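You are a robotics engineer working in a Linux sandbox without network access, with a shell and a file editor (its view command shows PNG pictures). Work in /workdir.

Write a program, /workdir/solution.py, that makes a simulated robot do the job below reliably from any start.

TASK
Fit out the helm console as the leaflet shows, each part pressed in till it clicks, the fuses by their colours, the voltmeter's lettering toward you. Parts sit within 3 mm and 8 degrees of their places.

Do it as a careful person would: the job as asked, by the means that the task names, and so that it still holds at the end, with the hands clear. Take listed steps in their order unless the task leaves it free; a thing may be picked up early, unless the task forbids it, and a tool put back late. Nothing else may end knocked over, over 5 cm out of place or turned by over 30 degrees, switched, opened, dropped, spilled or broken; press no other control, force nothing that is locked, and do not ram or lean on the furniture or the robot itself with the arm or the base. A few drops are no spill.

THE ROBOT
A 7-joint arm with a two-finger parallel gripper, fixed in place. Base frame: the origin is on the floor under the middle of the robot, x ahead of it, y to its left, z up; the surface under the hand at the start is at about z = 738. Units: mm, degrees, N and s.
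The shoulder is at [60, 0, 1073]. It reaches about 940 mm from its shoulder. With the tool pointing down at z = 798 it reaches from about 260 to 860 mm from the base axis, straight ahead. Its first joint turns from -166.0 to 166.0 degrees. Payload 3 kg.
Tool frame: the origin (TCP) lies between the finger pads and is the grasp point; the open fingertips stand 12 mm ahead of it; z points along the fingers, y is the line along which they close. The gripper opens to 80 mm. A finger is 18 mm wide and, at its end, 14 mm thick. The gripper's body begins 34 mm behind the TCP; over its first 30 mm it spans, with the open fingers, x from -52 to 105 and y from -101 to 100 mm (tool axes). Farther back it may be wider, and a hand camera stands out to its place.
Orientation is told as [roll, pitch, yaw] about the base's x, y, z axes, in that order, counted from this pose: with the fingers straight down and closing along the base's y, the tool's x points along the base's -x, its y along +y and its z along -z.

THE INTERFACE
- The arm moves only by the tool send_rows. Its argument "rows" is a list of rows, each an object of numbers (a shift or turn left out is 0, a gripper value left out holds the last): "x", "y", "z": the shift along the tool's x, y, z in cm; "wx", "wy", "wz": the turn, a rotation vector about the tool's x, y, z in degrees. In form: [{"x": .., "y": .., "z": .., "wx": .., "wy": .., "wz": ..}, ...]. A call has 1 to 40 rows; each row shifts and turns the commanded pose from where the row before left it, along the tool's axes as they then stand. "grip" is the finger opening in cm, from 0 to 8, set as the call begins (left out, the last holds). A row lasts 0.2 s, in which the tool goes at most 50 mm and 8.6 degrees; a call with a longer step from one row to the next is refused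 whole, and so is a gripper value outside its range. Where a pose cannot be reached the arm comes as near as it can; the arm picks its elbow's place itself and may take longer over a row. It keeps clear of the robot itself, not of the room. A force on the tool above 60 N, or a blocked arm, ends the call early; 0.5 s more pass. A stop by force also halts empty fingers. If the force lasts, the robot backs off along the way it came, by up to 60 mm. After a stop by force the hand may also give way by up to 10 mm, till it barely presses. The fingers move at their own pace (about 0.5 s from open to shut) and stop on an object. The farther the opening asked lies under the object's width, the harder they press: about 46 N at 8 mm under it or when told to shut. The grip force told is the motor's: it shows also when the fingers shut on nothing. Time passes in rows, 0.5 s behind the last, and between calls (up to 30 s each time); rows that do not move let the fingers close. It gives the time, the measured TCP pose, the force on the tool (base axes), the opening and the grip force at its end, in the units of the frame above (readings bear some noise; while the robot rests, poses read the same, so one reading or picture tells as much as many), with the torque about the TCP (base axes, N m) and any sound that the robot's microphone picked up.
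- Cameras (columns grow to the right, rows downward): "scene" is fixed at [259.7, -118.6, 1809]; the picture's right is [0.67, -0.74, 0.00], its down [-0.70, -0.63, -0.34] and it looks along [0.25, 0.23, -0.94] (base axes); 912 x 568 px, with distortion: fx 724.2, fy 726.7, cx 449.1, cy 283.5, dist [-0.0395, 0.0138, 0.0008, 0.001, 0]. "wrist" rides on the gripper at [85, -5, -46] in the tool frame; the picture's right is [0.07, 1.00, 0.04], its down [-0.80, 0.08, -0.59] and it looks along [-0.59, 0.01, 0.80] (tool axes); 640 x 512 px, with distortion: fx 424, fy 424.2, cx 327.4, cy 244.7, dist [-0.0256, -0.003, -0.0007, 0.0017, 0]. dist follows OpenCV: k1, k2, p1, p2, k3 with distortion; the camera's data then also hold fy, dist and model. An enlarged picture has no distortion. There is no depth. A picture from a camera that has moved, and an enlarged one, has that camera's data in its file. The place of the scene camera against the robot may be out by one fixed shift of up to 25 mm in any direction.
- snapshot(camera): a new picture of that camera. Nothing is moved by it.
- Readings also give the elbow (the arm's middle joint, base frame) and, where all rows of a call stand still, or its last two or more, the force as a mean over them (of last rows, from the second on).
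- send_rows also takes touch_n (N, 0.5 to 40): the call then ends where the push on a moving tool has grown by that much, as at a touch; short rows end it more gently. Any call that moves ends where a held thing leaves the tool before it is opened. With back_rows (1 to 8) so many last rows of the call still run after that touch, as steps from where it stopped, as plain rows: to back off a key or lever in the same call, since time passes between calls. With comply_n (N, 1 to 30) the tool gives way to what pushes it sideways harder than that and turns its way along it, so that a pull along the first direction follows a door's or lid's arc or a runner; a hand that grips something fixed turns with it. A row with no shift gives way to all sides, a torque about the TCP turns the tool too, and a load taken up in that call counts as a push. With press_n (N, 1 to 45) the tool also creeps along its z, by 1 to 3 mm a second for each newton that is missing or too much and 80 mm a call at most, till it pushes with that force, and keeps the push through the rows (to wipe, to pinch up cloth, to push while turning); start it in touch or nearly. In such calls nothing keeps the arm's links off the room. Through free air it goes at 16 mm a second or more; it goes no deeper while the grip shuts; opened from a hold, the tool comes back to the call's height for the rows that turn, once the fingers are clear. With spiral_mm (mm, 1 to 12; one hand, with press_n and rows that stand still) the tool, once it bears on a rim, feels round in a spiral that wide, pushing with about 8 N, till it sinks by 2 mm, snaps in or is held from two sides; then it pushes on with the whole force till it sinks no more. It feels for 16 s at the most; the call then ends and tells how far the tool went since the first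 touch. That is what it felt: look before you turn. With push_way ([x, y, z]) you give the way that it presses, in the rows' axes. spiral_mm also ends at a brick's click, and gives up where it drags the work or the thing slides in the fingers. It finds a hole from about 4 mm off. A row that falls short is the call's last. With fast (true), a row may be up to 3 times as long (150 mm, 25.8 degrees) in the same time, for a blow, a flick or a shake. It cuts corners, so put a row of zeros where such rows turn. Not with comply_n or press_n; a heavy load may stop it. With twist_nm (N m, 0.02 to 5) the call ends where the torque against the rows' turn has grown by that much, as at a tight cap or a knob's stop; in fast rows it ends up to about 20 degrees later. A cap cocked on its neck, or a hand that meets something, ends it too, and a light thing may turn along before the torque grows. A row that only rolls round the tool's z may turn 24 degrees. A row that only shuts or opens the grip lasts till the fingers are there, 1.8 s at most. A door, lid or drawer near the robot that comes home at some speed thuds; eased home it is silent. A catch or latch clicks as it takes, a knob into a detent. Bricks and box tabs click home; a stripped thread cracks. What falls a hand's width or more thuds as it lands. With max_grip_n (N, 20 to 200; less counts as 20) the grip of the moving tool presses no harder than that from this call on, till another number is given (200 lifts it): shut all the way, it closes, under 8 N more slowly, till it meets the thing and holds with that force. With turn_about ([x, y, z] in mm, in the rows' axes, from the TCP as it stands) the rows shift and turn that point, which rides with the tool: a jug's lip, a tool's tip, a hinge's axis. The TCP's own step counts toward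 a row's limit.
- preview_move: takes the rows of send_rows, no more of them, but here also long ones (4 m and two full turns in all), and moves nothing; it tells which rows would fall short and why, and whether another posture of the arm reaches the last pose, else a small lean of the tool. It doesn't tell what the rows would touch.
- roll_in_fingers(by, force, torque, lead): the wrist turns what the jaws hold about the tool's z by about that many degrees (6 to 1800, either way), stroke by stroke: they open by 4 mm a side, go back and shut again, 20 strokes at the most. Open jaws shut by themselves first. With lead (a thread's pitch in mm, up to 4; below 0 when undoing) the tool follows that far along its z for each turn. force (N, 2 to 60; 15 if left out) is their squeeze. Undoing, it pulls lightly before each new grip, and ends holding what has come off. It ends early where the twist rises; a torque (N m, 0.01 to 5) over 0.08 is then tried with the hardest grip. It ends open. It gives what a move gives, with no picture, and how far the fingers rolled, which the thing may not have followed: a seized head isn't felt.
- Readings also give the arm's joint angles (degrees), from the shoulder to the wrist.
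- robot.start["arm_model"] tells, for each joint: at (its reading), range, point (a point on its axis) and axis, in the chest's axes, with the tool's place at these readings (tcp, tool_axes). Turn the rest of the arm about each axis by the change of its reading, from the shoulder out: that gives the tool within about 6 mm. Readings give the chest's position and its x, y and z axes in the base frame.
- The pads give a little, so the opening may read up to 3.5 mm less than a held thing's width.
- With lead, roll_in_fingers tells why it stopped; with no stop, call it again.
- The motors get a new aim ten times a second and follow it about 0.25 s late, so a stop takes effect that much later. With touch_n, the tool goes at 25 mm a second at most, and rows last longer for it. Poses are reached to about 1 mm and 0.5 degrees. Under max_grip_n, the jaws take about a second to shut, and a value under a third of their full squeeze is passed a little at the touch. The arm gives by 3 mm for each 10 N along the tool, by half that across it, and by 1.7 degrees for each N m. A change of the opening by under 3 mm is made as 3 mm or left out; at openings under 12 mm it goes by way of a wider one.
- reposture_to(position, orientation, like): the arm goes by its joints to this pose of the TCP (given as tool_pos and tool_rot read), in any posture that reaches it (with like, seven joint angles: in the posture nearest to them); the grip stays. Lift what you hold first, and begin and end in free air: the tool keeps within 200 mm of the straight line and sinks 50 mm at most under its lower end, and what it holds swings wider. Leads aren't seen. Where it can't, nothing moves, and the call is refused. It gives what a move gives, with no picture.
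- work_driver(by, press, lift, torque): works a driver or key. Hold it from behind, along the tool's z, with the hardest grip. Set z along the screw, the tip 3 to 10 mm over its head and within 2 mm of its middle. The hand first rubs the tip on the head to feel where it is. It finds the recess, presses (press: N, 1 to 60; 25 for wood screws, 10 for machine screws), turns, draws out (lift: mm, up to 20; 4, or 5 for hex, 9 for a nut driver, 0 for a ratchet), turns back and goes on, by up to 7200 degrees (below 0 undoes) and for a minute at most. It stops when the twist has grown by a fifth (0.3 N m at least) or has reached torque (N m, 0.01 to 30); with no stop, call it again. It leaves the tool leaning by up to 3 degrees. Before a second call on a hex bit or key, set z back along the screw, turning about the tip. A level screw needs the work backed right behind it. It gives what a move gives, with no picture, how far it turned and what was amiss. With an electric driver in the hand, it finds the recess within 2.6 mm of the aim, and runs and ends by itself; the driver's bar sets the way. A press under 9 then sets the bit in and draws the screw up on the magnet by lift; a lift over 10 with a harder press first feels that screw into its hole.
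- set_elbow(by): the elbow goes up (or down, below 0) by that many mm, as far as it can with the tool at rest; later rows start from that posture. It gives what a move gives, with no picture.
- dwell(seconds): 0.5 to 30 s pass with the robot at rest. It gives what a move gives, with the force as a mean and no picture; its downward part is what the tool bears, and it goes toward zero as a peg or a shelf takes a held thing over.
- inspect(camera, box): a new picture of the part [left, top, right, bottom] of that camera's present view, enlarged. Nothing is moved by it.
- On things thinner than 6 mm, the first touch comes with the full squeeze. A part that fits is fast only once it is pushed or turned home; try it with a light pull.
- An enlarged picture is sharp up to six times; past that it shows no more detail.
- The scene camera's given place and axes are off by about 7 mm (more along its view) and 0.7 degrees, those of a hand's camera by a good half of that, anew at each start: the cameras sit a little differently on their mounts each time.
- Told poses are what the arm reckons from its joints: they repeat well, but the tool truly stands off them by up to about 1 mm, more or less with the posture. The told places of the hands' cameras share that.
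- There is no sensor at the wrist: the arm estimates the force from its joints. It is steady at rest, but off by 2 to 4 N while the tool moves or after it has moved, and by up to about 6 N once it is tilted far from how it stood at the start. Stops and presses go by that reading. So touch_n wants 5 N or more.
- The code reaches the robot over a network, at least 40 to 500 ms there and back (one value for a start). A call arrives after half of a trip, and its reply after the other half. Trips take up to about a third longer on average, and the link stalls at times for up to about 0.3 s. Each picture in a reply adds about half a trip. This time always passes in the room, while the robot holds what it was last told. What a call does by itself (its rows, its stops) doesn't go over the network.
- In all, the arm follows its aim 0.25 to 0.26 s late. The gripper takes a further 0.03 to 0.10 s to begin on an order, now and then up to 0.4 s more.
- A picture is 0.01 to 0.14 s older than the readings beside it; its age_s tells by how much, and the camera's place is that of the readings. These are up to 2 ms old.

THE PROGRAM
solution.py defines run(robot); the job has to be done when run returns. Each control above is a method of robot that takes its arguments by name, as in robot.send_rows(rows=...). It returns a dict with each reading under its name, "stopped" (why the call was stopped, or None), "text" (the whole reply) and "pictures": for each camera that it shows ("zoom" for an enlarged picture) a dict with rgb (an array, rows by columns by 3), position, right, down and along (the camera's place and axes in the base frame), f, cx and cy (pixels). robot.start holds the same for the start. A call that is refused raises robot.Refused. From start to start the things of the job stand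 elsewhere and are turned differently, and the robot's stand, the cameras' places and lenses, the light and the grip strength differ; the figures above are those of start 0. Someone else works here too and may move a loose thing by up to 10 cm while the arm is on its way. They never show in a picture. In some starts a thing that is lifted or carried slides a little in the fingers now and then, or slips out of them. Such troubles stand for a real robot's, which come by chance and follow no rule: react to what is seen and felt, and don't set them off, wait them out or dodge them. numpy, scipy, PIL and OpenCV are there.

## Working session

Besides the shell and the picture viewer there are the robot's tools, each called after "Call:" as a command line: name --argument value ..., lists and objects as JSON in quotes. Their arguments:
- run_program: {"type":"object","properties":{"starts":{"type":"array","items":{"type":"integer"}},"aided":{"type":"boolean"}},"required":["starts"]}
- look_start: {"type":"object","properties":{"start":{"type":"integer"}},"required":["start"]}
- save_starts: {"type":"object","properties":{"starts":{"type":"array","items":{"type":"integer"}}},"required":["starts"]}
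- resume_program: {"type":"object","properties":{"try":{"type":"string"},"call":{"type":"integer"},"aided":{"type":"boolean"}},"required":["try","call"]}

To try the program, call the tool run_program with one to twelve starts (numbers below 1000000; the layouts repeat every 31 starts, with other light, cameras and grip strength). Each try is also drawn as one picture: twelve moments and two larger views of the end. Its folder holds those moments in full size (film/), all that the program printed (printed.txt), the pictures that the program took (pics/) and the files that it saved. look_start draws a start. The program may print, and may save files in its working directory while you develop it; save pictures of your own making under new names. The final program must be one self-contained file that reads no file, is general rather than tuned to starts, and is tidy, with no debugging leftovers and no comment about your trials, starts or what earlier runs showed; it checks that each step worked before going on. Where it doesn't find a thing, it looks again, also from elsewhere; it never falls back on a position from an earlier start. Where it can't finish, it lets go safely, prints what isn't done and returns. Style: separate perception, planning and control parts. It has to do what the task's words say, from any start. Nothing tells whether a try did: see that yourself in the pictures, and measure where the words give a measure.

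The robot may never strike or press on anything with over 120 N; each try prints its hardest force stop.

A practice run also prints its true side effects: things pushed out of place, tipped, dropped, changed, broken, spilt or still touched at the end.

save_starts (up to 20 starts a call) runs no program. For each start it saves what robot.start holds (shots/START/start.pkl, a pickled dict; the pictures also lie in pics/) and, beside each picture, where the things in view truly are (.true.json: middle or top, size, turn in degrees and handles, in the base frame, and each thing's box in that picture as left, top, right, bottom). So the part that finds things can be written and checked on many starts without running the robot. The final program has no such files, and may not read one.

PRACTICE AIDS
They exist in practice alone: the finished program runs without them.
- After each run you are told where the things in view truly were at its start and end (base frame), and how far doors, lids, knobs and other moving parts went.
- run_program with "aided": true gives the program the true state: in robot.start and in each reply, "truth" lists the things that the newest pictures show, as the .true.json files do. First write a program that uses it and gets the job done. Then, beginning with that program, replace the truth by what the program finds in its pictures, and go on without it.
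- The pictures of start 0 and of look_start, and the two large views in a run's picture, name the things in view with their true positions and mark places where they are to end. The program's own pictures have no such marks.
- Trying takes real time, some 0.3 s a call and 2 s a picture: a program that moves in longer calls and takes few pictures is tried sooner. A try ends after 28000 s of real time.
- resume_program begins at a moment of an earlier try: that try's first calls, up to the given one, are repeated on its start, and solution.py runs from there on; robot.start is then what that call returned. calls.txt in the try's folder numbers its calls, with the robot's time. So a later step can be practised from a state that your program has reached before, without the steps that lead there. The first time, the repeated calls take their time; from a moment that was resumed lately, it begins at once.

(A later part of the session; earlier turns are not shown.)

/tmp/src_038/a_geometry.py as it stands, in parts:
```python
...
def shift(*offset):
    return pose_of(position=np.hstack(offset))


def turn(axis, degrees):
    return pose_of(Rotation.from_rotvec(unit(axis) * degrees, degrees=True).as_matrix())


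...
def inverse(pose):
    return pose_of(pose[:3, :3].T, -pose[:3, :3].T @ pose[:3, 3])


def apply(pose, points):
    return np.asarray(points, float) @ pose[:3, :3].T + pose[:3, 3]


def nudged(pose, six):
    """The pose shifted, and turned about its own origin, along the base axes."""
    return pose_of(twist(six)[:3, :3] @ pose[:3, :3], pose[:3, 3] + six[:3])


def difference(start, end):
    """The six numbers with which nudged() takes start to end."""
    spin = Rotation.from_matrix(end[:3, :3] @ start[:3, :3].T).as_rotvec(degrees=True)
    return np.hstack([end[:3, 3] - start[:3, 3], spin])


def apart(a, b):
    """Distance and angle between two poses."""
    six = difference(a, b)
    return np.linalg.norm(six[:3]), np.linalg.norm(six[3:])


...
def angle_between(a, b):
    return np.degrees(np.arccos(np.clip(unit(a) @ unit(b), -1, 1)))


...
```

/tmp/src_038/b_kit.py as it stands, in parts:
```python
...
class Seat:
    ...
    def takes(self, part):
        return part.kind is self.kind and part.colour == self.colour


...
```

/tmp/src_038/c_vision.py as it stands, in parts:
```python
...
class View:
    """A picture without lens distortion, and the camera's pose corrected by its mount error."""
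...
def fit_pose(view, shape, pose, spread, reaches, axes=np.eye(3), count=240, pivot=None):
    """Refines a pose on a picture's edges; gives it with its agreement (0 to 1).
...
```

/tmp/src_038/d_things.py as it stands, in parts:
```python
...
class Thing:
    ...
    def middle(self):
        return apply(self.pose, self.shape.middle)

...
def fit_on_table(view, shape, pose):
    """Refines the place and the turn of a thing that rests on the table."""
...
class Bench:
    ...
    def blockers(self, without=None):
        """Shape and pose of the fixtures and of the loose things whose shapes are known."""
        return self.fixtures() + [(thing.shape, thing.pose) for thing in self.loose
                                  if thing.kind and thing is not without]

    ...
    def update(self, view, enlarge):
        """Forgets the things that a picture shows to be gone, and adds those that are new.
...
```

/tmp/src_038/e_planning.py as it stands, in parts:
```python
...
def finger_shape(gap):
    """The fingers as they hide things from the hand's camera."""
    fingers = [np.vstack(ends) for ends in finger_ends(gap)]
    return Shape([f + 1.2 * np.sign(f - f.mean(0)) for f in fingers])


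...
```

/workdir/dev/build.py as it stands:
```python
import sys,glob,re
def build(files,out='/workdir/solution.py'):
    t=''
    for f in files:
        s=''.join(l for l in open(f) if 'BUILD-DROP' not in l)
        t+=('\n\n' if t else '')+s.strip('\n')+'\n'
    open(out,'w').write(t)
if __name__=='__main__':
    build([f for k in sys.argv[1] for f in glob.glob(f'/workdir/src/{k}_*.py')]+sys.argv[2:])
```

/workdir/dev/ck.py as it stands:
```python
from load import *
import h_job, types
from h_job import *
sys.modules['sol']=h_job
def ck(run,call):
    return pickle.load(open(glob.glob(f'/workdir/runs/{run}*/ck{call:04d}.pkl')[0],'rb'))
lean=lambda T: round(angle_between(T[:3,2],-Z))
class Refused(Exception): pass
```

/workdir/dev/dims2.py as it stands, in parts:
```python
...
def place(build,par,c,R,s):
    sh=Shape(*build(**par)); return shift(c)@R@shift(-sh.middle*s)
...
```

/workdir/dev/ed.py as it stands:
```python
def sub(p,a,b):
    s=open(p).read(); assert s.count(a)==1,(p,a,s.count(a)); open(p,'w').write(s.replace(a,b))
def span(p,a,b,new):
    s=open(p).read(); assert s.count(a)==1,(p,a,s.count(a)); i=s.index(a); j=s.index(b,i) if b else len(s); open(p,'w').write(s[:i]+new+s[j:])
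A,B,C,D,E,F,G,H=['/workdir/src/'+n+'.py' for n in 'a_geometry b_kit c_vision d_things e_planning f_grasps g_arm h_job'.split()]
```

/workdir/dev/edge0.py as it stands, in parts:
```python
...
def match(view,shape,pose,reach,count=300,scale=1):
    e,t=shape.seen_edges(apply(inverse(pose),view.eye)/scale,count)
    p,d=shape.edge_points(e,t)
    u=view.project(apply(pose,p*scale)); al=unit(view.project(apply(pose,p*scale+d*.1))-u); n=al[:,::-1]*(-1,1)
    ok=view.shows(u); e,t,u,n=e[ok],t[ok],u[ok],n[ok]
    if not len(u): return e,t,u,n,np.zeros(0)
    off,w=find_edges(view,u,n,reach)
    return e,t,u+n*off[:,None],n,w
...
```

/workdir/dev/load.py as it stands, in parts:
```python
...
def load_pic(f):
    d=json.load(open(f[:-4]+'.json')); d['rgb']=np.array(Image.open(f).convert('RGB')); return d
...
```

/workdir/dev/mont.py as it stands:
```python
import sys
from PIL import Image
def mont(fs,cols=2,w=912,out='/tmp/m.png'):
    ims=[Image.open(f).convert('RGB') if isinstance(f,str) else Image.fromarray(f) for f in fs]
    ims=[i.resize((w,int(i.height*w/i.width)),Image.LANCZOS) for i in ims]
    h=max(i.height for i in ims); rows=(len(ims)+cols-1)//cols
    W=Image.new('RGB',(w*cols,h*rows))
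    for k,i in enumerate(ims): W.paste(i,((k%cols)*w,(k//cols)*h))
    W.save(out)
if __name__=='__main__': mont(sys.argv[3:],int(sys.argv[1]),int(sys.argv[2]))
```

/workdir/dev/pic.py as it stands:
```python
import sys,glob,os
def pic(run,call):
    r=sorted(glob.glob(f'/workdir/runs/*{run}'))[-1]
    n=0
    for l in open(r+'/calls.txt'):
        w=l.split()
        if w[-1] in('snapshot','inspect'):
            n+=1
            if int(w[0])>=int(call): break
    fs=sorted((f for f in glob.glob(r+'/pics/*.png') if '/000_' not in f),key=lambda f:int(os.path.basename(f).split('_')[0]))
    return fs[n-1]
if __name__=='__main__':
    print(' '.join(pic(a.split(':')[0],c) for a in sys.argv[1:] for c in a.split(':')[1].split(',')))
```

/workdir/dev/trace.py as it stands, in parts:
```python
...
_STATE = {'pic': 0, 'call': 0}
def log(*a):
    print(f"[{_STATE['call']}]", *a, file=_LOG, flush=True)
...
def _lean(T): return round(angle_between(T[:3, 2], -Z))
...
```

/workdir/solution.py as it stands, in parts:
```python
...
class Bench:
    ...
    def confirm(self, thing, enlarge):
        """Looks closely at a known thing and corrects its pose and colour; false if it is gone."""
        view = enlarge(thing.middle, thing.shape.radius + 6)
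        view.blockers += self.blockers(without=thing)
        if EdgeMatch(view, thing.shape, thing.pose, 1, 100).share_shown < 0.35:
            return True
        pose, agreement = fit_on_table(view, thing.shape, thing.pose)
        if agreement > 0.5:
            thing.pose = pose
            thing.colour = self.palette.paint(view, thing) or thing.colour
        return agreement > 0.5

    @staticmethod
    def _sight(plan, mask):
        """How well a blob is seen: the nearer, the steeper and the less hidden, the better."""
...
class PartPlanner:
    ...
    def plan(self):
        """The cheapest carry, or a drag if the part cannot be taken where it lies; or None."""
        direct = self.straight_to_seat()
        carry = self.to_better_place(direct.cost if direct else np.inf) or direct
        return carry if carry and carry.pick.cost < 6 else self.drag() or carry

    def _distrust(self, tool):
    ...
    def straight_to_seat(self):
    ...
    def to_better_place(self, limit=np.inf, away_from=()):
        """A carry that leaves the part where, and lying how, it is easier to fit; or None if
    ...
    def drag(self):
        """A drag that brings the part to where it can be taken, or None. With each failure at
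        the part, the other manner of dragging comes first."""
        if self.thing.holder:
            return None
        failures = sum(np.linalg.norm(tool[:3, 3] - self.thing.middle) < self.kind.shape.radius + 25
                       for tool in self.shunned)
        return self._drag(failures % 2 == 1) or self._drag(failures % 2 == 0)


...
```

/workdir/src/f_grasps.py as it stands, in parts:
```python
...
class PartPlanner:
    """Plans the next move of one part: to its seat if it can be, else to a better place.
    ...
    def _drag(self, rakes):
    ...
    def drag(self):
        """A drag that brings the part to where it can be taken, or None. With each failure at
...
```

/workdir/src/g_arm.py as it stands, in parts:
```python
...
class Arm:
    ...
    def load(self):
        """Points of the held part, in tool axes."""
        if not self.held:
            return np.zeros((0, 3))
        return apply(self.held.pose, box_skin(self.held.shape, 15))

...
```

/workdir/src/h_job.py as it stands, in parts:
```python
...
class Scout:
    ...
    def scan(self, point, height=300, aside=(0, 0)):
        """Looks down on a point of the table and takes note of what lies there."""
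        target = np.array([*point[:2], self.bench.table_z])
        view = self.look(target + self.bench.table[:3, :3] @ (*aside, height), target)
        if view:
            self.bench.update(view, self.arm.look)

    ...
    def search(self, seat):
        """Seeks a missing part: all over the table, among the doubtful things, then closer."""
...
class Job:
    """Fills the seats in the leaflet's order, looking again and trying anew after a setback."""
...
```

Call:
resume_program --try "038_start213" --call 383

```text
start 213: the program ran to its end; ended at 813 s after 77 calls; force stops 0; side effects: none; picture: runs/039_start213/film.png
truly, at the start (base frame, mm): lamp rocker middle [803.0, -349.0, 746.0], turned 69.0 degrees; lamp rocker middle [600.0, -224.0, 746.0], turned -92.0 degrees; lamp rocker middle [789.0, -151.0, 746.0], turned 134.0 degrees; horn rocker middle [288.0, -385.0, 746.0], turned -137.0 degrees; voltmeter middle [582.0, -283.0, 748.0], turned 42.0 degrees; power outlet barrel middle [382.0, -279.0, 753.0], turned -121.0 degrees; main switch grip middle [727.0, -372.0, 750.0], turned -153.0 degrees; cube relay middle [772.0, -216.0, 748.0], turned 2.0 degrees; cube relay middle [704.0, -423.0, 748.0], turned 72.0 degrees; terminal boot middle [762.0, -101.0, 744.0], turned 157.0 degrees; terminal boot middle [247.0, -767.0, 744.0], turned -113.0 degrees; blade fuse middle [217.0, -598.0, 737.0], turned -50.0 degrees; blade fuse middle [412.0, -677.0, 737.0], turned -62.0 degrees; blade fuse middle [134.0, -661.0, 737.0], turned -44.0 degrees; blade fuse middle [349.0, -708.0, 737.0], turned -143.0 degrees; blade fuse middle [349.0, -642.0, 737.0], turned 32.0 degrees
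truly, at the end (base frame, mm): lamp rocker middle [803.0, -349.0, 746.0], turned 69.0 degrees; lamp rocker middle [600.0, -224.0, 746.0], turned -92.0 degrees; lamp rocker middle [789.0, -151.0, 746.0], turned 134.0 degrees; horn rocker middle [288.0, -385.0, 746.0], turned -137.0 degrees; voltmeter middle [582.0, -283.0, 748.0], turned 42.0 degrees; power outlet barrel middle [382.0, -279.0, 753.0], turned -121.0 degrees; main switch grip middle [727.0, -372.0, 750.0], turned -153.0 degrees; cube relay middle [772.0, -216.0, 748.0], turned 2.0 degrees; cube relay middle [704.0, -423.0, 748.0], turned 72.0 degrees; terminal boot middle [762.0, -101.0, 744.0], turned 157.0 degrees; blade fuse middle [527.0, -475.0, 786.0], turned -140.0 degrees; blade fuse middle [562.0, -446.0, 786.0], turned -140.0 degrees; blade fuse middle [544.0, -461.0, 786.0], turned -140.0 degrees; blade fuse middle [579.0, -432.0, 786.0], turned -140.0 degrees; blade fuse middle [510.0, -489.0, 786.0], turned -140.0 degrees; fuse cover middle [544.0, -461.0, 788.0], turned -140.0 degrees
clear cover: the part did not come along
Not fitted: black relay, black relay, red switch grip, black voltmeter, red boot, black boot, black rocker, black rocker, black rocker, red rocker, black outlet
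```

```bash
cd /workdir; cat > dev/x4.py <<'EOF'
def _work(self):
    _STATE.update(job=self)
    while self.scans: self.scout.scan(*self.scans.pop())
    b = self.bench
    for name in ('fuse', 'rocker', 'relay', 'switch grip', 'boot', 'outlet', 'voltmeter', 'cover'):
        t = max([t for t in b.loose if t.kind and t.kind.name == name and not t.holder], key=lambda t: np.linalg.norm(t.middle[:2]), default=None)
        if not t: continue
        p = PartPlanner(self.arm.model, b, t, next(s for s in b.seats if s.takes(t)), [])
        t0 = _time.process_time(); d = p._drag(True); t0 = round(_time.process_time() - t0)
        if not d: print(name, 'none', t0); continue
        try: self.fitter.drag(t, d)
        except Setback as e: print(e)
        o = min([o for o in b.loose if o.kind is t.kind], key=lambda o: np.linalg.norm(o.middle - t.middle - d.way), default=None)
        print(name, t0, 's lean', _lean(d.tool), d.way[:2].round(), o and ((o.middle - t.middle)[:2].round(), round(angle_between(o.pose[2, :3], t.pose[2, :3]))))
Job.work = _work
Job.report = lambda s: None
EOF
python3 dev/build.py abcdefgh dev/trace.py dev/x4.py; for x in 026_start163:376 026_start163:732 026_start164:501 026_start164:719 026_start170:742 031_start192:637 031_start193:539 031_start195:732 037_start187:609 038_start203:492 038_start203:540 038_start203:899 038_start205:502 038_start209:758; do r=${x%:*}; c=${x#*:}; echo $x $(awk -F'[][]' -v c=$c '$2>=c-9 && $2<=c' runs/$r/log.txt | grep "CONFIRM\|PLAN" | tail -3 | sed 's/array//g; s/  */ /g; s/cost.*//; s/CONFIRM//' | cut -c1-110); done
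```

```text
026_start163:376 [368] PLAN clear cover [427.4 -66.8 -27. ] up [ 0. -0. 1.] ('drag', 15, ([-58.7, 12.3, 0. ])) 1.8 s [372] cover True [-0.9 -0.5 0. 0. 0. 0. ] [375] cover False [0. 0. 0. 0. 0. 0.]
026_start163:732 [723] PLAN black rocker [-210.8 9.6 -30.2] up [ 1. -0. 0.1] (False, 'w', 38, 'lean', 0, 0, ' [727] rocker True [ 0.4 -0.5 0. 0. -0. -0.5] [731] rocker False [0. 0. 0. 0. 0. 0.]
026_start164:501 [492] PLAN red switch grip [-263.2 239.2 -27.6] up [ 0.7 -0. 0.7] (True, 'w', 34, 'lean', 40, 2, ' [496] switch grip True [-1.5 -0.1 -0. 0. -0. 0.2] [500] switch grip False [0. 0. 0. 0. 0. 0.]
026_start164:719 [710] PLAN black rocker [-399. 63.2 -30.7] up [1. 0. 0.1] (False, 'w', 43, 'lean', 0, 0, ' [714] rocker True [ 0.5 -0.4 -0. 0. 0. 0. ] [718] rocker False [0. 0. 0. 0. 0. 0.]
026_start170:742 [733] PLAN black rocker [-229. -155. -27.8] up [1. 0. 0.1] (False, 'w', 39, 'lean', 40, 45, ' [737] rocker True [-0.6 0.4 0. -0. -0. 0.2] [741] rocker False [0. 0. 0. 0. 0. 0.]
031_start192:637 [632] PLAN black rocker [ -88.4 -172.5 -30.3] up [ 1. -0. 0.1] (False, 'w', 43, 'lean', 0, 0, ' [632] PLAN black rocker [-302.6 51.9 -30.2] up [1. 0. 0.1] (True, 'w', 43, 'lean', 20, 64, ' [632] PLAN black rocker [-379.1 130.1 -30.1] up [1. 0. 0.1] (False, 'w', 43, 'lean', 0, 0, '
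031_start193:539 [530] PLAN clear cover [279.6 209.5 -25.6] up [ 0. -0. 1.] (True, 'w', 35, 'lean', 10, 10, ' [534] cover True [ 0. -0.5 0. 0. -0. 0.1] [538] cover False [0. 0. 0. 0. 0. 0.]
031_start195:732 [727] switch grip True [-0. -0.2 -0. 0. -0. -0.8] [731] switch grip False [0. 0. 0. 0. 0. 0.]
037_start187:609 [600] PLAN black relay [-233.6 137.5 -23.4] up [ 0. -0. 1.] (True, 'w', 29, 'lean', 0, 0, ' [604] relay True [-2. 2.6 -0. 0. -0. -0.2] [608] relay False [0. 0. 0. 0. 0. 0.]
038_start203:492 [483] PLAN black relay [-324.7 239.8 -25.5] up [ 1. 0. -0.] (True, 'w', 27, 'lean', 40, 50, ' [487] relay True [ 0.3 -1.4 0. 0. -0. -0.1] [491] relay False [0. 0. 0. 0. 0. 0.]
038_start203:540 [536] PLAN black relay [ 10.9 170.5 -22. ] up [ 0. -0. 1.] (False, 'w', 27, 'lean', 10, 10, ' [540] relay False [0. 0. 0. 0. 0. 0.]
038_start203:899 [890] PLAN red rocker [-200. -178. -27.7] up [1. 0. 0.1] (True, 'w', 40, 'lean', 34, 50, ' [894] rocker True [-0.1 -0. 0. -0. 0. 0.5] [898] rocker False [0. 0. 0. 0. 0. 0.]
038_start205:502 [493] PLAN black relay [-189. -154.5 -27.7] up [1. 0. 0.] (True, 'w', 29, 'lean', 28, 62, ' [497] relay True [-0.2 -0.7 -0. 0. 0. 2. ] [501] relay False [0. 0. 0. 0. 0. 0.]
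038_start209:758 [754] PLAN black rocker [-482.3 -109.8 -27.6] up [1. 0. 0.1] (False, 'w', 39, 'lean', 6, 6, ' [754] PLAN black rocker [-348.1 37.6 -27.8] up [ 1. -0. 0.1] (False, 'w', 36, 'lean', 0, 0, ' [754] PLAN black rocker [-236. -153. -28.1] up [1. 0. 0.1] (True, 'w', 40, 'lean', 20, 64, '
```

Call:
run_program --starts '[208,213]' --aided true

```text
start 208: the program ran to its end; ended at 295 s after 163 calls; force stops 0; side effects: none; picture: runs/040_start208/film.png
truly, at the start (base frame, mm): lamp rocker middle [451.0, -304.0, 754.0], turned 44.0 degrees; lamp rocker middle [823.0, 436.0, 754.0], turned 38.0 degrees; lamp rocker middle [681.0, -127.0, 754.0], turned 30.0 degrees; horn rocker middle [614.0, 447.0, 754.0], turned 37.0 degrees; voltmeter middle [531.0, 367.0, 756.0], turned -26.0 degrees; power outlet barrel middle [430.0, 470.0, 762.0], turned -35.0 degrees; main switch grip middle [765.0, 481.0, 758.0], turned -96.0 degrees; cube relay middle [698.0, 302.0, 756.0], turned 173.0 degrees; cube relay middle [444.0, 115.0, 756.0], turned 75.0 degrees; terminal boot middle [585.0, 277.0, 752.0], turned 20.0 degrees; terminal boot middle [409.0, 202.0, 752.0], turned -104.0 degrees; blade fuse middle [718.0, -81.0, 744.0], turned 151.0 degrees; blade fuse middle [431.0, -88.0, 744.0], turned 82.0 degrees; blade fuse middle [414.0, -224.0, 744.0], turned -34.0 degrees; blade fuse middle [423.0, -27.0, 744.0], turned 178.0 degrees; blade fuse middle [388.0, -79.0, 744.0], turned 51.0 degrees
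truly, at the end (base frame, mm): lamp rocker middle [451.0, -304.0, 754.0], turned 44.0 degrees; lamp rocker middle [823.0, 436.0, 754.0], turned 38.0 degrees; lamp rocker middle [681.0, -127.0, 754.0], turned 30.0 degrees; horn rocker middle [614.0, 447.0, 754.0], turned 37.0 degrees; voltmeter middle [516.0, 361.0, 756.0], turned -38.0 degrees; power outlet barrel middle [414.0, 481.0, 762.0], turned -36.0 degrees; main switch grip middle [730.0, 482.0, 758.0], turned -92.0 degrees; cube relay middle [703.0, 329.0, 756.0], turned 166.0 degrees; cube relay middle [444.0, 115.0, 756.0], turned 75.0 degrees; terminal boot middle [605.0, 283.0, 752.0], turned 19.0 degrees; terminal boot middle [409.0, 202.0, 752.0], turned -104.0 degrees; blade fuse middle [697.0, -68.0, 744.0], turned 150.0 degrees; blade fuse middle [431.0, -88.0, 744.0], turned 82.0 degrees; blade fuse middle [414.0, -224.0, 744.0], turned -34.0 degrees; blade fuse middle [423.0, -27.0, 744.0], turned 178.0 degrees; blade fuse middle [388.0, -79.0, 744.0], turned 51.0 degrees
fuse 9 s lean 0 [-15.  26.] (array([-21.,  13.]), 0)
rocker none 35
relay 0 s lean 0 [-0. 30.] (array([ 5., 27.]), 0)
switch grip 7 s lean 33 [-26.  15.] (array([-31.,   2.]), 90)
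boot 14 s lean 33 [26. 15.] (array([18.,  5.]), 0)
outlet 1 s lean 0 [-26.  15.] (array([-15.,  11.]), 0)
voltmeter 1 s lean 0 [-30.  -0.] (array([-14.,  -6.]), 0)
the part did not come along
cover 1 s lean 0 [ 15. -26.] (array([ -1., -10.]), 0)

start 213: the program ran to its end; ended at 311 s after 180 calls; force stops 0; side effects: none; picture: runs/040_start213/film.png
truly, at the start (base frame, mm): lamp rocker middle [803.0, -349.0, 746.0], turned 69.0 degrees; lamp rocker middle [600.0, -224.0, 746.0], turned -92.0 degrees; lamp rocker middle [789.0, -151.0, 746.0], turned 134.0 degrees; horn rocker middle [288.0, -385.0, 746.0], turned -137.0 degrees; voltmeter middle [582.0, -283.0, 748.0], turned 42.0 degrees; power outlet barrel middle [382.0, -279.0, 753.0], turned -121.0 degrees; main switch grip middle [727.0, -372.0, 750.0], turned -153.0 degrees; cube relay middle [772.0, -216.0, 748.0], turned 2.0 degrees; cube relay middle [704.0, -423.0, 748.0], turned 72.0 degrees; terminal boot middle [762.0, -101.0, 744.0], turned 157.0 degrees; terminal boot middle [247.0, -767.0, 744.0], turned -113.0 degrees; blade fuse middle [217.0, -598.0, 737.0], turned -50.0 degrees; blade fuse middle [412.0, -677.0, 737.0], turned -62.0 degrees; blade fuse middle [134.0, -661.0, 737.0], turned -44.0 degrees; blade fuse middle [349.0, -708.0, 737.0], turned -143.0 degrees; blade fuse middle [349.0, -642.0, 737.0], turned 32.0 degrees
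truly, at the end (base frame, mm): lamp rocker middle [763.0, -307.0, 746.0], turned 71.0 degrees; lamp rocker middle [600.0, -224.0, 746.0], turned -92.0 degrees; lamp rocker middle [789.0, -151.0, 746.0], turned 134.0 degrees; horn rocker middle [288.0, -385.0, 746.0], turned -137.0 degrees; voltmeter middle [602.0, -303.0, 748.0], turned 48.0 degrees; power outlet barrel middle [368.0, -261.0, 753.0], turned -124.0 degrees; main switch grip middle [748.0, -371.0, 748.0], turned -154.0 degrees; cube relay middle [772.0, -216.0, 748.0], turned 2.0 degrees; cube relay middle [690.0, -398.0, 748.0], turned 60.0 degrees; terminal boot middle [762.0, -101.0, 744.0], turned 157.0 degrees; blade fuse middle [217.0, -598.0, 737.0], turned -50.0 degrees; blade fuse middle [349.0, -708.0, 737.0], turned -143.0 degrees; blade fuse middle [349.0, -642.0, 737.0], turned 32.0 degrees; fuse cover middle [352.0, -749.0, 748.0], turned 33.0 degrees; leaflet middle [680.0, -651.0, 867.0], turned -139.0 degrees; spare fuse block middle [274.0, -625.0, 755.0], turned -139.0 degrees
fuse 0 s lean 0 [23. 19.] (array([22., 21.]), 0)
rocker 15 s lean 30 [-39.  46.] (array([-39.,  43.]), 0)
relay 4 s lean 15 [-19.  23.] (array([-14.,  25.]), 0)
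switch grip 0 s lean 0 [ 28. -10.] (array([21.,  1.]), 42)
boot 1 s lean 15 [-28.  10.] (array([-14.,  13.]), 0)
outlet 0 s lean 0 [-19.  23.] (array([-13.,  19.]), 0)
voltmeter 0 s lean 0 [ 19. -23.] (array([ 20., -19.]), 0)
cover 12 s lean 45 [-56.  20.] (array([-39.,  21.]), 0)
```

```bash
cd /workdir; python3 dev/mont.py 4 400 $(python3 dev/pic.py 026_start163:375,731 026_start164:500,718 026_start170:741 031_start193:538 031_start195:731 037_start187:608 038_start203:491,898 038_start205:501 038_start208:692)
```

```text
(no output)
```

View /tmp/m.png

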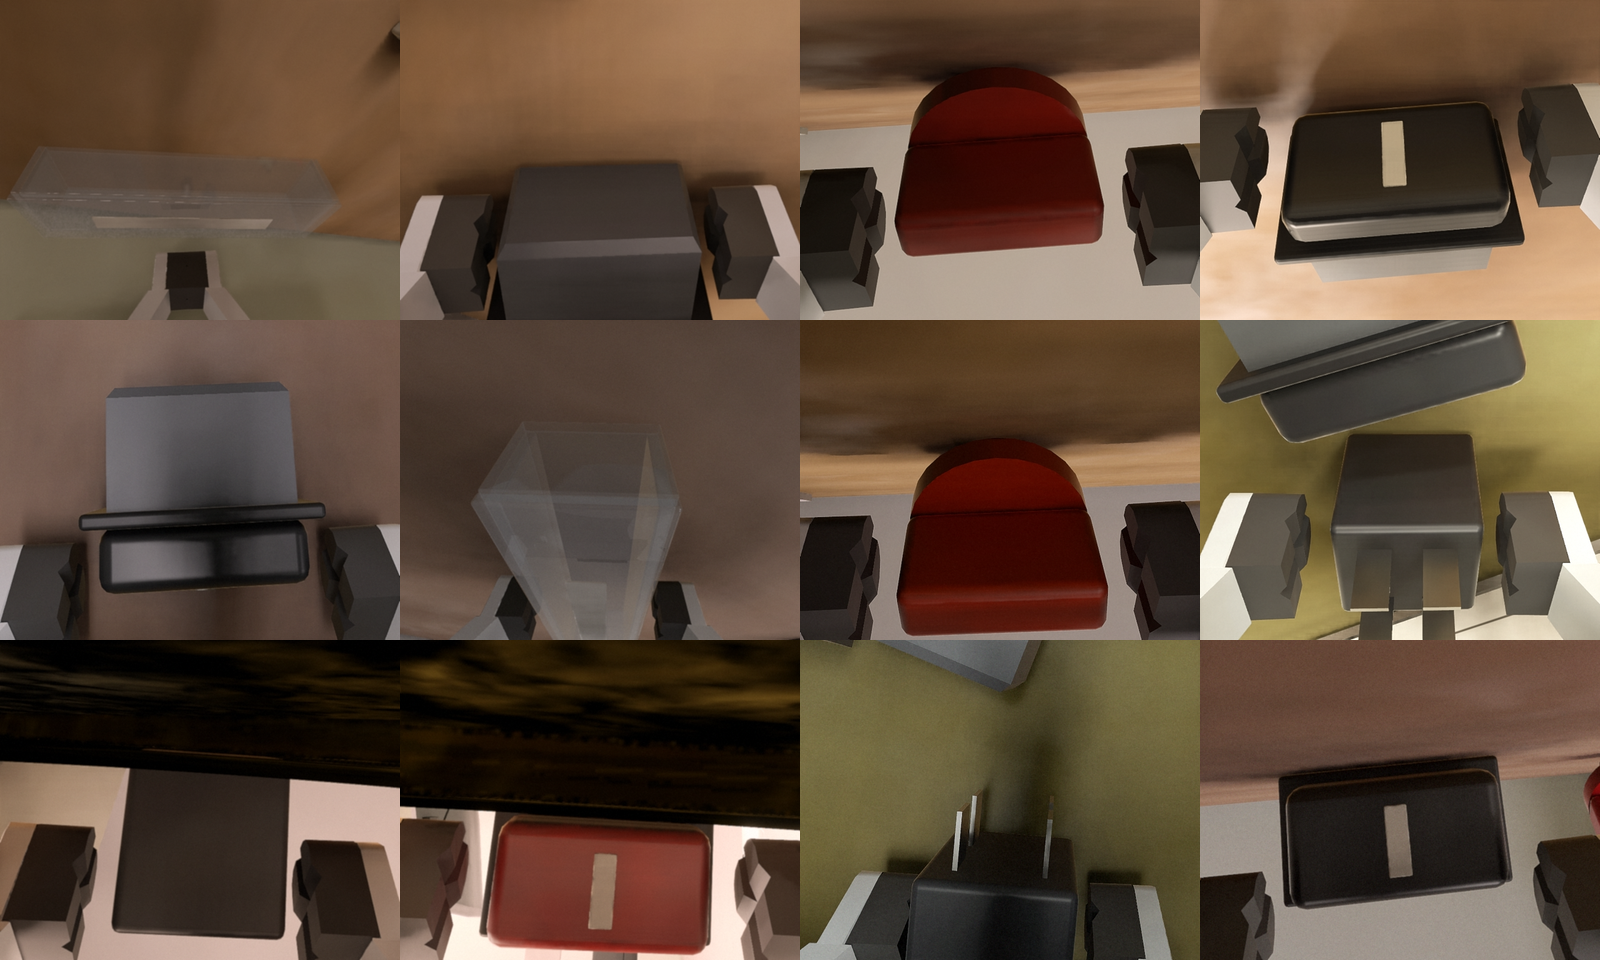

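```bash
cd /workdir/dev; cat pic.py load.py | head -50; cat > t_conf.py <<'EOF'
from ck import *
import re,json,subprocess
from PIL import Image
V=lambda s: np.array([float(x) for x in re.findall(r'-?[\d.]+',s)])
cases=[]
for f in sorted(glob.glob('/workdir/runs/026_start*/log.txt')+glob.glob('/workdir/runs/03[178]_start*/log.txt')):
    L=open(f).read().split('\n'); run=f.split('/')[-2]
    for i,l in enumerate(L):
        if 'SETBACK the part has moved' in l:
            cs=[x for x in L[max(0,i-14):i] if 'CONFIRM' in x][-2:]
            calls=[int(re.match(r'\[(\d+)',x)[1]) for x in cs]
            gap=float(re.search(r'gap (\S+)',L[i-1])[1])
            sc=next((V(re.search(r'SCAN \[(.*?)\]',x)[1]) for x in L[i:i+4] if 'SCAN' in x),None)
            adds=[]
            for x in L[i:i+14]:
                if 'PLAN' in x: break
                m=re.search(r"ADD (.*?) \[(.*?)\]",x)
                if m: adds.append(round(np.linalg.norm(V(m[2])-sc)))
            cases.append((run,calls,int(re.match(r'\[(\d+)',l)[1]),gap,min(adds,default=99)))
out=[]
for run,calls,end,gap,moved in cases:
    try: job,=ck(run,end)
    except Exception as e: print(run,e); continue
    thing=job.planned[1].thing
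    p=subprocess.run(['python3','/workdir/dev/pic.py',f'{run}:{calls[-1]}'],capture_output=True,text=True).stdout.split()[0]
    pic=json.load(open(p[:-4]+'.json')); pic['rgb']=np.array(Image.open(p).convert('RGB'))
    view=View(pic,job.arm.mount)
    view.blockers=[(finger_shape(gap),view.told@inverse(job.arm.told_camera))]+job.bench.blockers(without=thing)
    out.append((run,calls[-1],moved,thing,view))
pickle.dump(out,open('/tmp/conf.pk','wb')); print(len(out))
EOF
python3 t_conf.py
cat > t_conf2.py <<'EOF'
from ck import *
np.set_printoptions(suppress=True,precision=1)
rng=np.random.default_rng(0)
for run,call,moved,thing,view in pickle.load(open('/tmp/conf.pk','rb')):
    p0,a0=fit_on_table(view,thing.shape,thing.pose)
    def loose(pose): return fit_pose(view,thing.shape,pose,(2,2,0.7,1,1,2),(3,2,1.2,0.7))
    p1,a1=loose(thing.pose)
    neg=[]
    for k in range(12):
        q=shift(apply(turn(Z,30*k),rng.uniform(8,25)*X))@nudged(thing.pose,np.array([0,0,0,0,0,rng.uniform(-40,40)]))
        p,a=loose(q)
        if apart(p,p1)[0]>5: neg.append(a)
    print(run[4:],call,moved,thing.kind.name,round(a0,2),difference(thing.pose,p0)[[0,1,5]],'|',round(a1,2),difference(thing.pose,p1),'neg',round(max(neg),2))
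EOF
python3 t_conf2.py
```

```text
import sys,glob,os
def pic(run,call):
    r=sorted(glob.glob(f'/workdir/runs/*{run}'))[-1]
    n=0
    for l in open(r+'/calls.txt'):
        w=l.split()
        if w[-1] in('snapshot','inspect'):
            n+=1
            if int(w[0])>=int(call): break
    fs=sorted((f for f in glob.glob(r+'/pics/*.png') if '/000_' not in f),key=lambda f:int(os.path.basename(f).split('_')[0]))
    return fs[n-1]
if __name__=='__main__':
    print(' '.join(pic(a.split(':')[0],c) for a in sys.argv[1:] for c in a.split(':')[1].split(',')))
import sys; sys.path.insert(0,'/workdir/src')
import glob,json,pickle,time,re
from g_arm import *
from d_things import *
from PIL import Image
from mont import mont
np.set_printoptions(suppress=True,precision=2,linewidth=170)
def load_pic(f):
    d=json.load(open(f[:-4]+'.json')); d['rgb']=np.array(Image.open(f).convert('RGB')); return d
def load_run(r):
    console,scale,mount,cam=pickle.load(open(r+'/cal.pkl','rb'))
    out=[]
    for f in sorted(glob.glob(r+'/pics/*.png')):
        if 'scene' in f: continue
        v=View(load_pic(f),mount); v.blockers=[(finger_shape(80),v.told@inverse(cam))]; v.name=f.split('/')[-1][:-4]; out.append(v)
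    return console,scale,[v for v in out if 'wrist' in v.name],[v for v in out if 'zoom' in v.name]
RUNS=sorted(glob.glob('/workdir/runs/009_*')+glob.glob('/workdir/runs/010_*'))
def draw(im,view,shape,pose,col=(0,255,0),n=500):
    p,_=shape.edge_points(*shape.seen_edges(apply(inverse(pose),view.eye),n)); p=apply(pose,p)
    for u in view.project(p[view.shows(p)]): cv2.circle(im,(u*8).round().astype(int),6,col,-1,cv2.LINE_AA,3)
    return imTraceback (most recent call last):
  File "/workdir/dev/t_conf.py", line 24, in <module>
    thing=job.planned[1].thing
          ^^^^^^^^^^^
AttributeError: 'Job' object has no attribute 'planned'
Traceback (most recent call last):
  File "/workdir/dev/t_conf2.py", line 4, in <module>
    for run,call,moved,thing,view in pickle.load(open('/tmp/conf.pk','rb')):
                                                 ~~~~^^^^^^^^^^^^^^^^^^^^^
FileNotFoundError: [Errno 2] No such file or directory: '/tmp/conf.pk'
```

```bash
cd /workdir/dev; python3 - <<'EOF'
from ck import *
j,=ck('026_start163',376); print(j.__dict__.keys())
EOF
ls t_conf*.py; grep -n "rakes" ../src/*.py | wc -l
```

```text
dict_keys(['arm', 'scout', 'bench', 'fitter', 'hints', 'shunned', 'origin'])
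t_conf.py
t_conf2.py
7
```

```bash
cd /workdir/dev; python3 - <<'EOF'
s=open('t_conf.py').read()
i=s.index('out=[]')
s=s[:i]+'''out=[]
def view_at(job,run,call,gap,thing):
    p=subprocess.run(['python3','/workdir/dev/pic.py',f'{run}:{call}'],capture_output=True,text=True).stdout.split()[0]
    view=View(load_pic(p),job.arm.mount)
    view.blockers=[(finger_shape(gap),view.told@inverse(job.arm.told_camera))]
    return view
for run,calls,end,gap,moved,sc in cases:
    try:
        job,=ck(run,end)
        if hasattr(job,'planned'): thing=job.planned[1].thing
        else:
            prev=max(c for c in (int(f[-8:-4]) for f in glob.glob(f'/workdir/runs/{run}/ck*.pkl')) if c<end)
            job,=ck(run,prev); b=job.bench
            thing=min((t for t in b.loose if t.kind),key=lambda t:np.linalg.norm(apply(inverse(b.console),t.middle)-sc))
            if np.linalg.norm(apply(inverse(b.console),thing.middle)-sc)>6: continue
            thing.pose=fit_on_table(view_at(job,run,calls[0],gap,thing),thing.shape,thing.pose)[0]
    except Exception as e: print(run,repr(e)); continue
    out.append((run,calls[-1],moved,thing,view_at(job,run,calls[-1],gap,thing)))
pickle.dump(out,open('/tmp/conf.pk','wb')); print(len(out))
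'''
s=s.replace("gap,min(adds,default=99)))","gap,min(adds,default=99),sc))")
open('t_conf.py','w').write(s)
EOF
python3 t_conf.py; python3 t_conf2.py
```

```text
21
start163 375 1 cover 0.39 [ 0.2  0.1 -0.2] | 0.46 [-0.2  0.2  0.3  0.4  0.1  0.1] neg 0.25
start163 731 1 rocker 0.49 [-0.6 -0.2  0.4] | 0.8 [-0.5 -0.2  0.5  0.1 -0.   0.4] neg 0.15
start164 500 1 switch grip 0.32 [-0.8  0.1  0.4] | 0.91 [ 0.6  0.  -0.9  0.1 -0.2 -0. ] neg 0.23
start164 718 1 rocker 0.49 [-1.1  0.3 -1.1] | 0.77 [ 0.3  0.1  0.8  0.1 -0.5  0.1] neg 0.37
start165 467 77 fuse 0.0 [-1.9 -0.   1.8] | 0.0 [-0. -0.  0.  0. -0.  0.] neg 0.02
start170 741 1 rocker 0.49 [-0.3  0.  -1.7] | 0.75 [-0.8  0.   1.1 -0.1  0.4 -0.1] neg 0.2
start174 303 58 fuse 0.01 [-0.3 -0.6  2.1] | 0.01 [-0.2 -0.6  0.  -0.   0.  -0. ] neg 0.03
start187 78 72 fuse 0.0 [0.  0.4 0.6] | 0.0 [-0.  0.  0.  0.  0.  0.] neg 0.17
start192 207 94 fuse 0.11 [ 0.4 -1.4 -3.2] | 0.1 [ 0.1 -0.2 -0.2 -0.1  0.1 -0. ] neg 0.38
start193 538 0 cover 0.45 [ 0.  -0.3  0.1] | 0.5 [ 0.  -0.3  0.3  0.3 -0.4  0.1] neg 0.14
start195 731 0 switch grip 0.45 [0.1 0.1 0.8] | 0.97 [ 0.7  0.1 -0.5  0.1 -0.2  0.6] neg 0.34
start187 608 6 relay 0.2 [-0.  -1.  -0.3] | 0.25 [ 0.6 -0.1  0.1 -0.1 -0.  -0.1] neg 0.24
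start198 76 82 fuse 0.0 [-0.2  0.8  0.2] | 0.0 [-0.3  0.6  0.   0.  -0.  -0.1] neg 0.02
start203 491 2 relay 0.43 [-4.7 -0.  -8.4] | 0.94 [-1.6  1.5  0.7  0.4  0.4 -0.1] neg 0.59
start203 898 1 rocker 0.45 [ 1.8 -0.2  1.1] | 0.77 [ 1.3 -0.1  0.6  0.  -0.4  0.8] neg 0.68
start205 501 0 relay 0.5 [0.1 0.  0.4] | 0.52 [ 0.2  0.  -0.   0.3 -0.2  0.2] neg 0.21
start208 635 72 switch grip 0.14 [ 0.5 -2.1 -5.7] | 0.18 [ 0.1 -1.9  0.  -0.1  0.1  0.3] neg 0.19
start208 692 3 rocker 0.48 [ 2.6  0.6 -1.5] | 0.9 [ 2.   0.3 -0.6  0.2 -0.2 -1. ] neg 0.46
start208 704 4 rocker 0.43 [ 3.   1.2 -1.6] | 0.89 [ 2.3  0.8 -0.9  0.2 -0.2 -1.3] neg 0.56
start208 716 4 rocker 0.49 [ 2.7  1.5 -1.6] | 0.84 [ 1.8  1.  -0.6  0.3 -0.3 -0.9] neg 0.51
start208 728 4 rocker 0.46 [ 2.8  0.7 -1.6] | 0.89 [ 2.2  0.4 -0.7  0.2 -0.2 -1.2] neg 0.49
```

```bash
cd /workdir/dev; python3 - <<'EOF'
from ed import *
sub(D,"""        pose, agreement = fit_on_table(view, thing.shape, thing.pose)
        if agreement > 0.5:
            thing.pose = pose
""","""        pose, agreement = fit_on_table(view, thing.shape, thing.pose)
        if agreement <= 0.5:        # from close by, the arm's error in height shows
            pose, agreement = fit_pose(view, thing.shape, thing.pose, (2, 2, 0.7, 0, 0, 2),
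                                       (3, 2, 1.2, 0.7))
            pose = shift(0, 0, thing.pose[2, 3] - pose[2, 3]) @ pose
        if agreement > 0.5:
            thing.pose = pose
""")
sub(F,'''        """The cheapest carry, or a drag if the part cannot be taken where it lies; or None."""
        direct = self.straight_to_seat()
        carry = self.to_better_place(direct.cost if direct else np.inf) or direct
        return carry if carry and carry.pick.cost < 6 else self.drag() or carry
''','''        """The cheapest carry, or a drag if the part can hardly be taken where it lies; or None."""
        direct = self.straight_to_seat()
        carry = self.to_better_place(direct.cost if direct else np.inf) or direct
        if carry and (carry.pick.cost < 6 or self._failures() % 3 == 2):
            return carry
        return self.drag() or carry

    def _failures(self):
        """How often something has failed at the part's present place."""
        return sum(np.linalg.norm(tool[:3, 3] - self.thing.middle) < self.kind.shape.radius + 25
                   for tool in self.shunned)
''')
sub(F,'''        failures = sum(np.linalg.norm(tool[:3, 3] - self.thing.middle) < self.kind.shape.radius + 25
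                       for tool in self.shunned)
        return self._drag(failures % 2 == 1) or self._drag(failures % 2 == 0)
''','''        rakes = self._failures() % 2 == 1
        return self._drag(rakes) or self._drag(not rakes)
''')
EOF
cd ..; awk 'length>100 {print FILENAME": "FNR": "$0}' src/*.py; python3 dev/build.py abcdefgh dev/trace.py; python3 -c "import ast;ast.parse(open('solution.py').read())"; rm -rf /tmp/src_041; cp -r src /tmp/src_041; df -h /workdir | tail -1
```

```text
/dev/vda        252G   13G   69G  16% /
```

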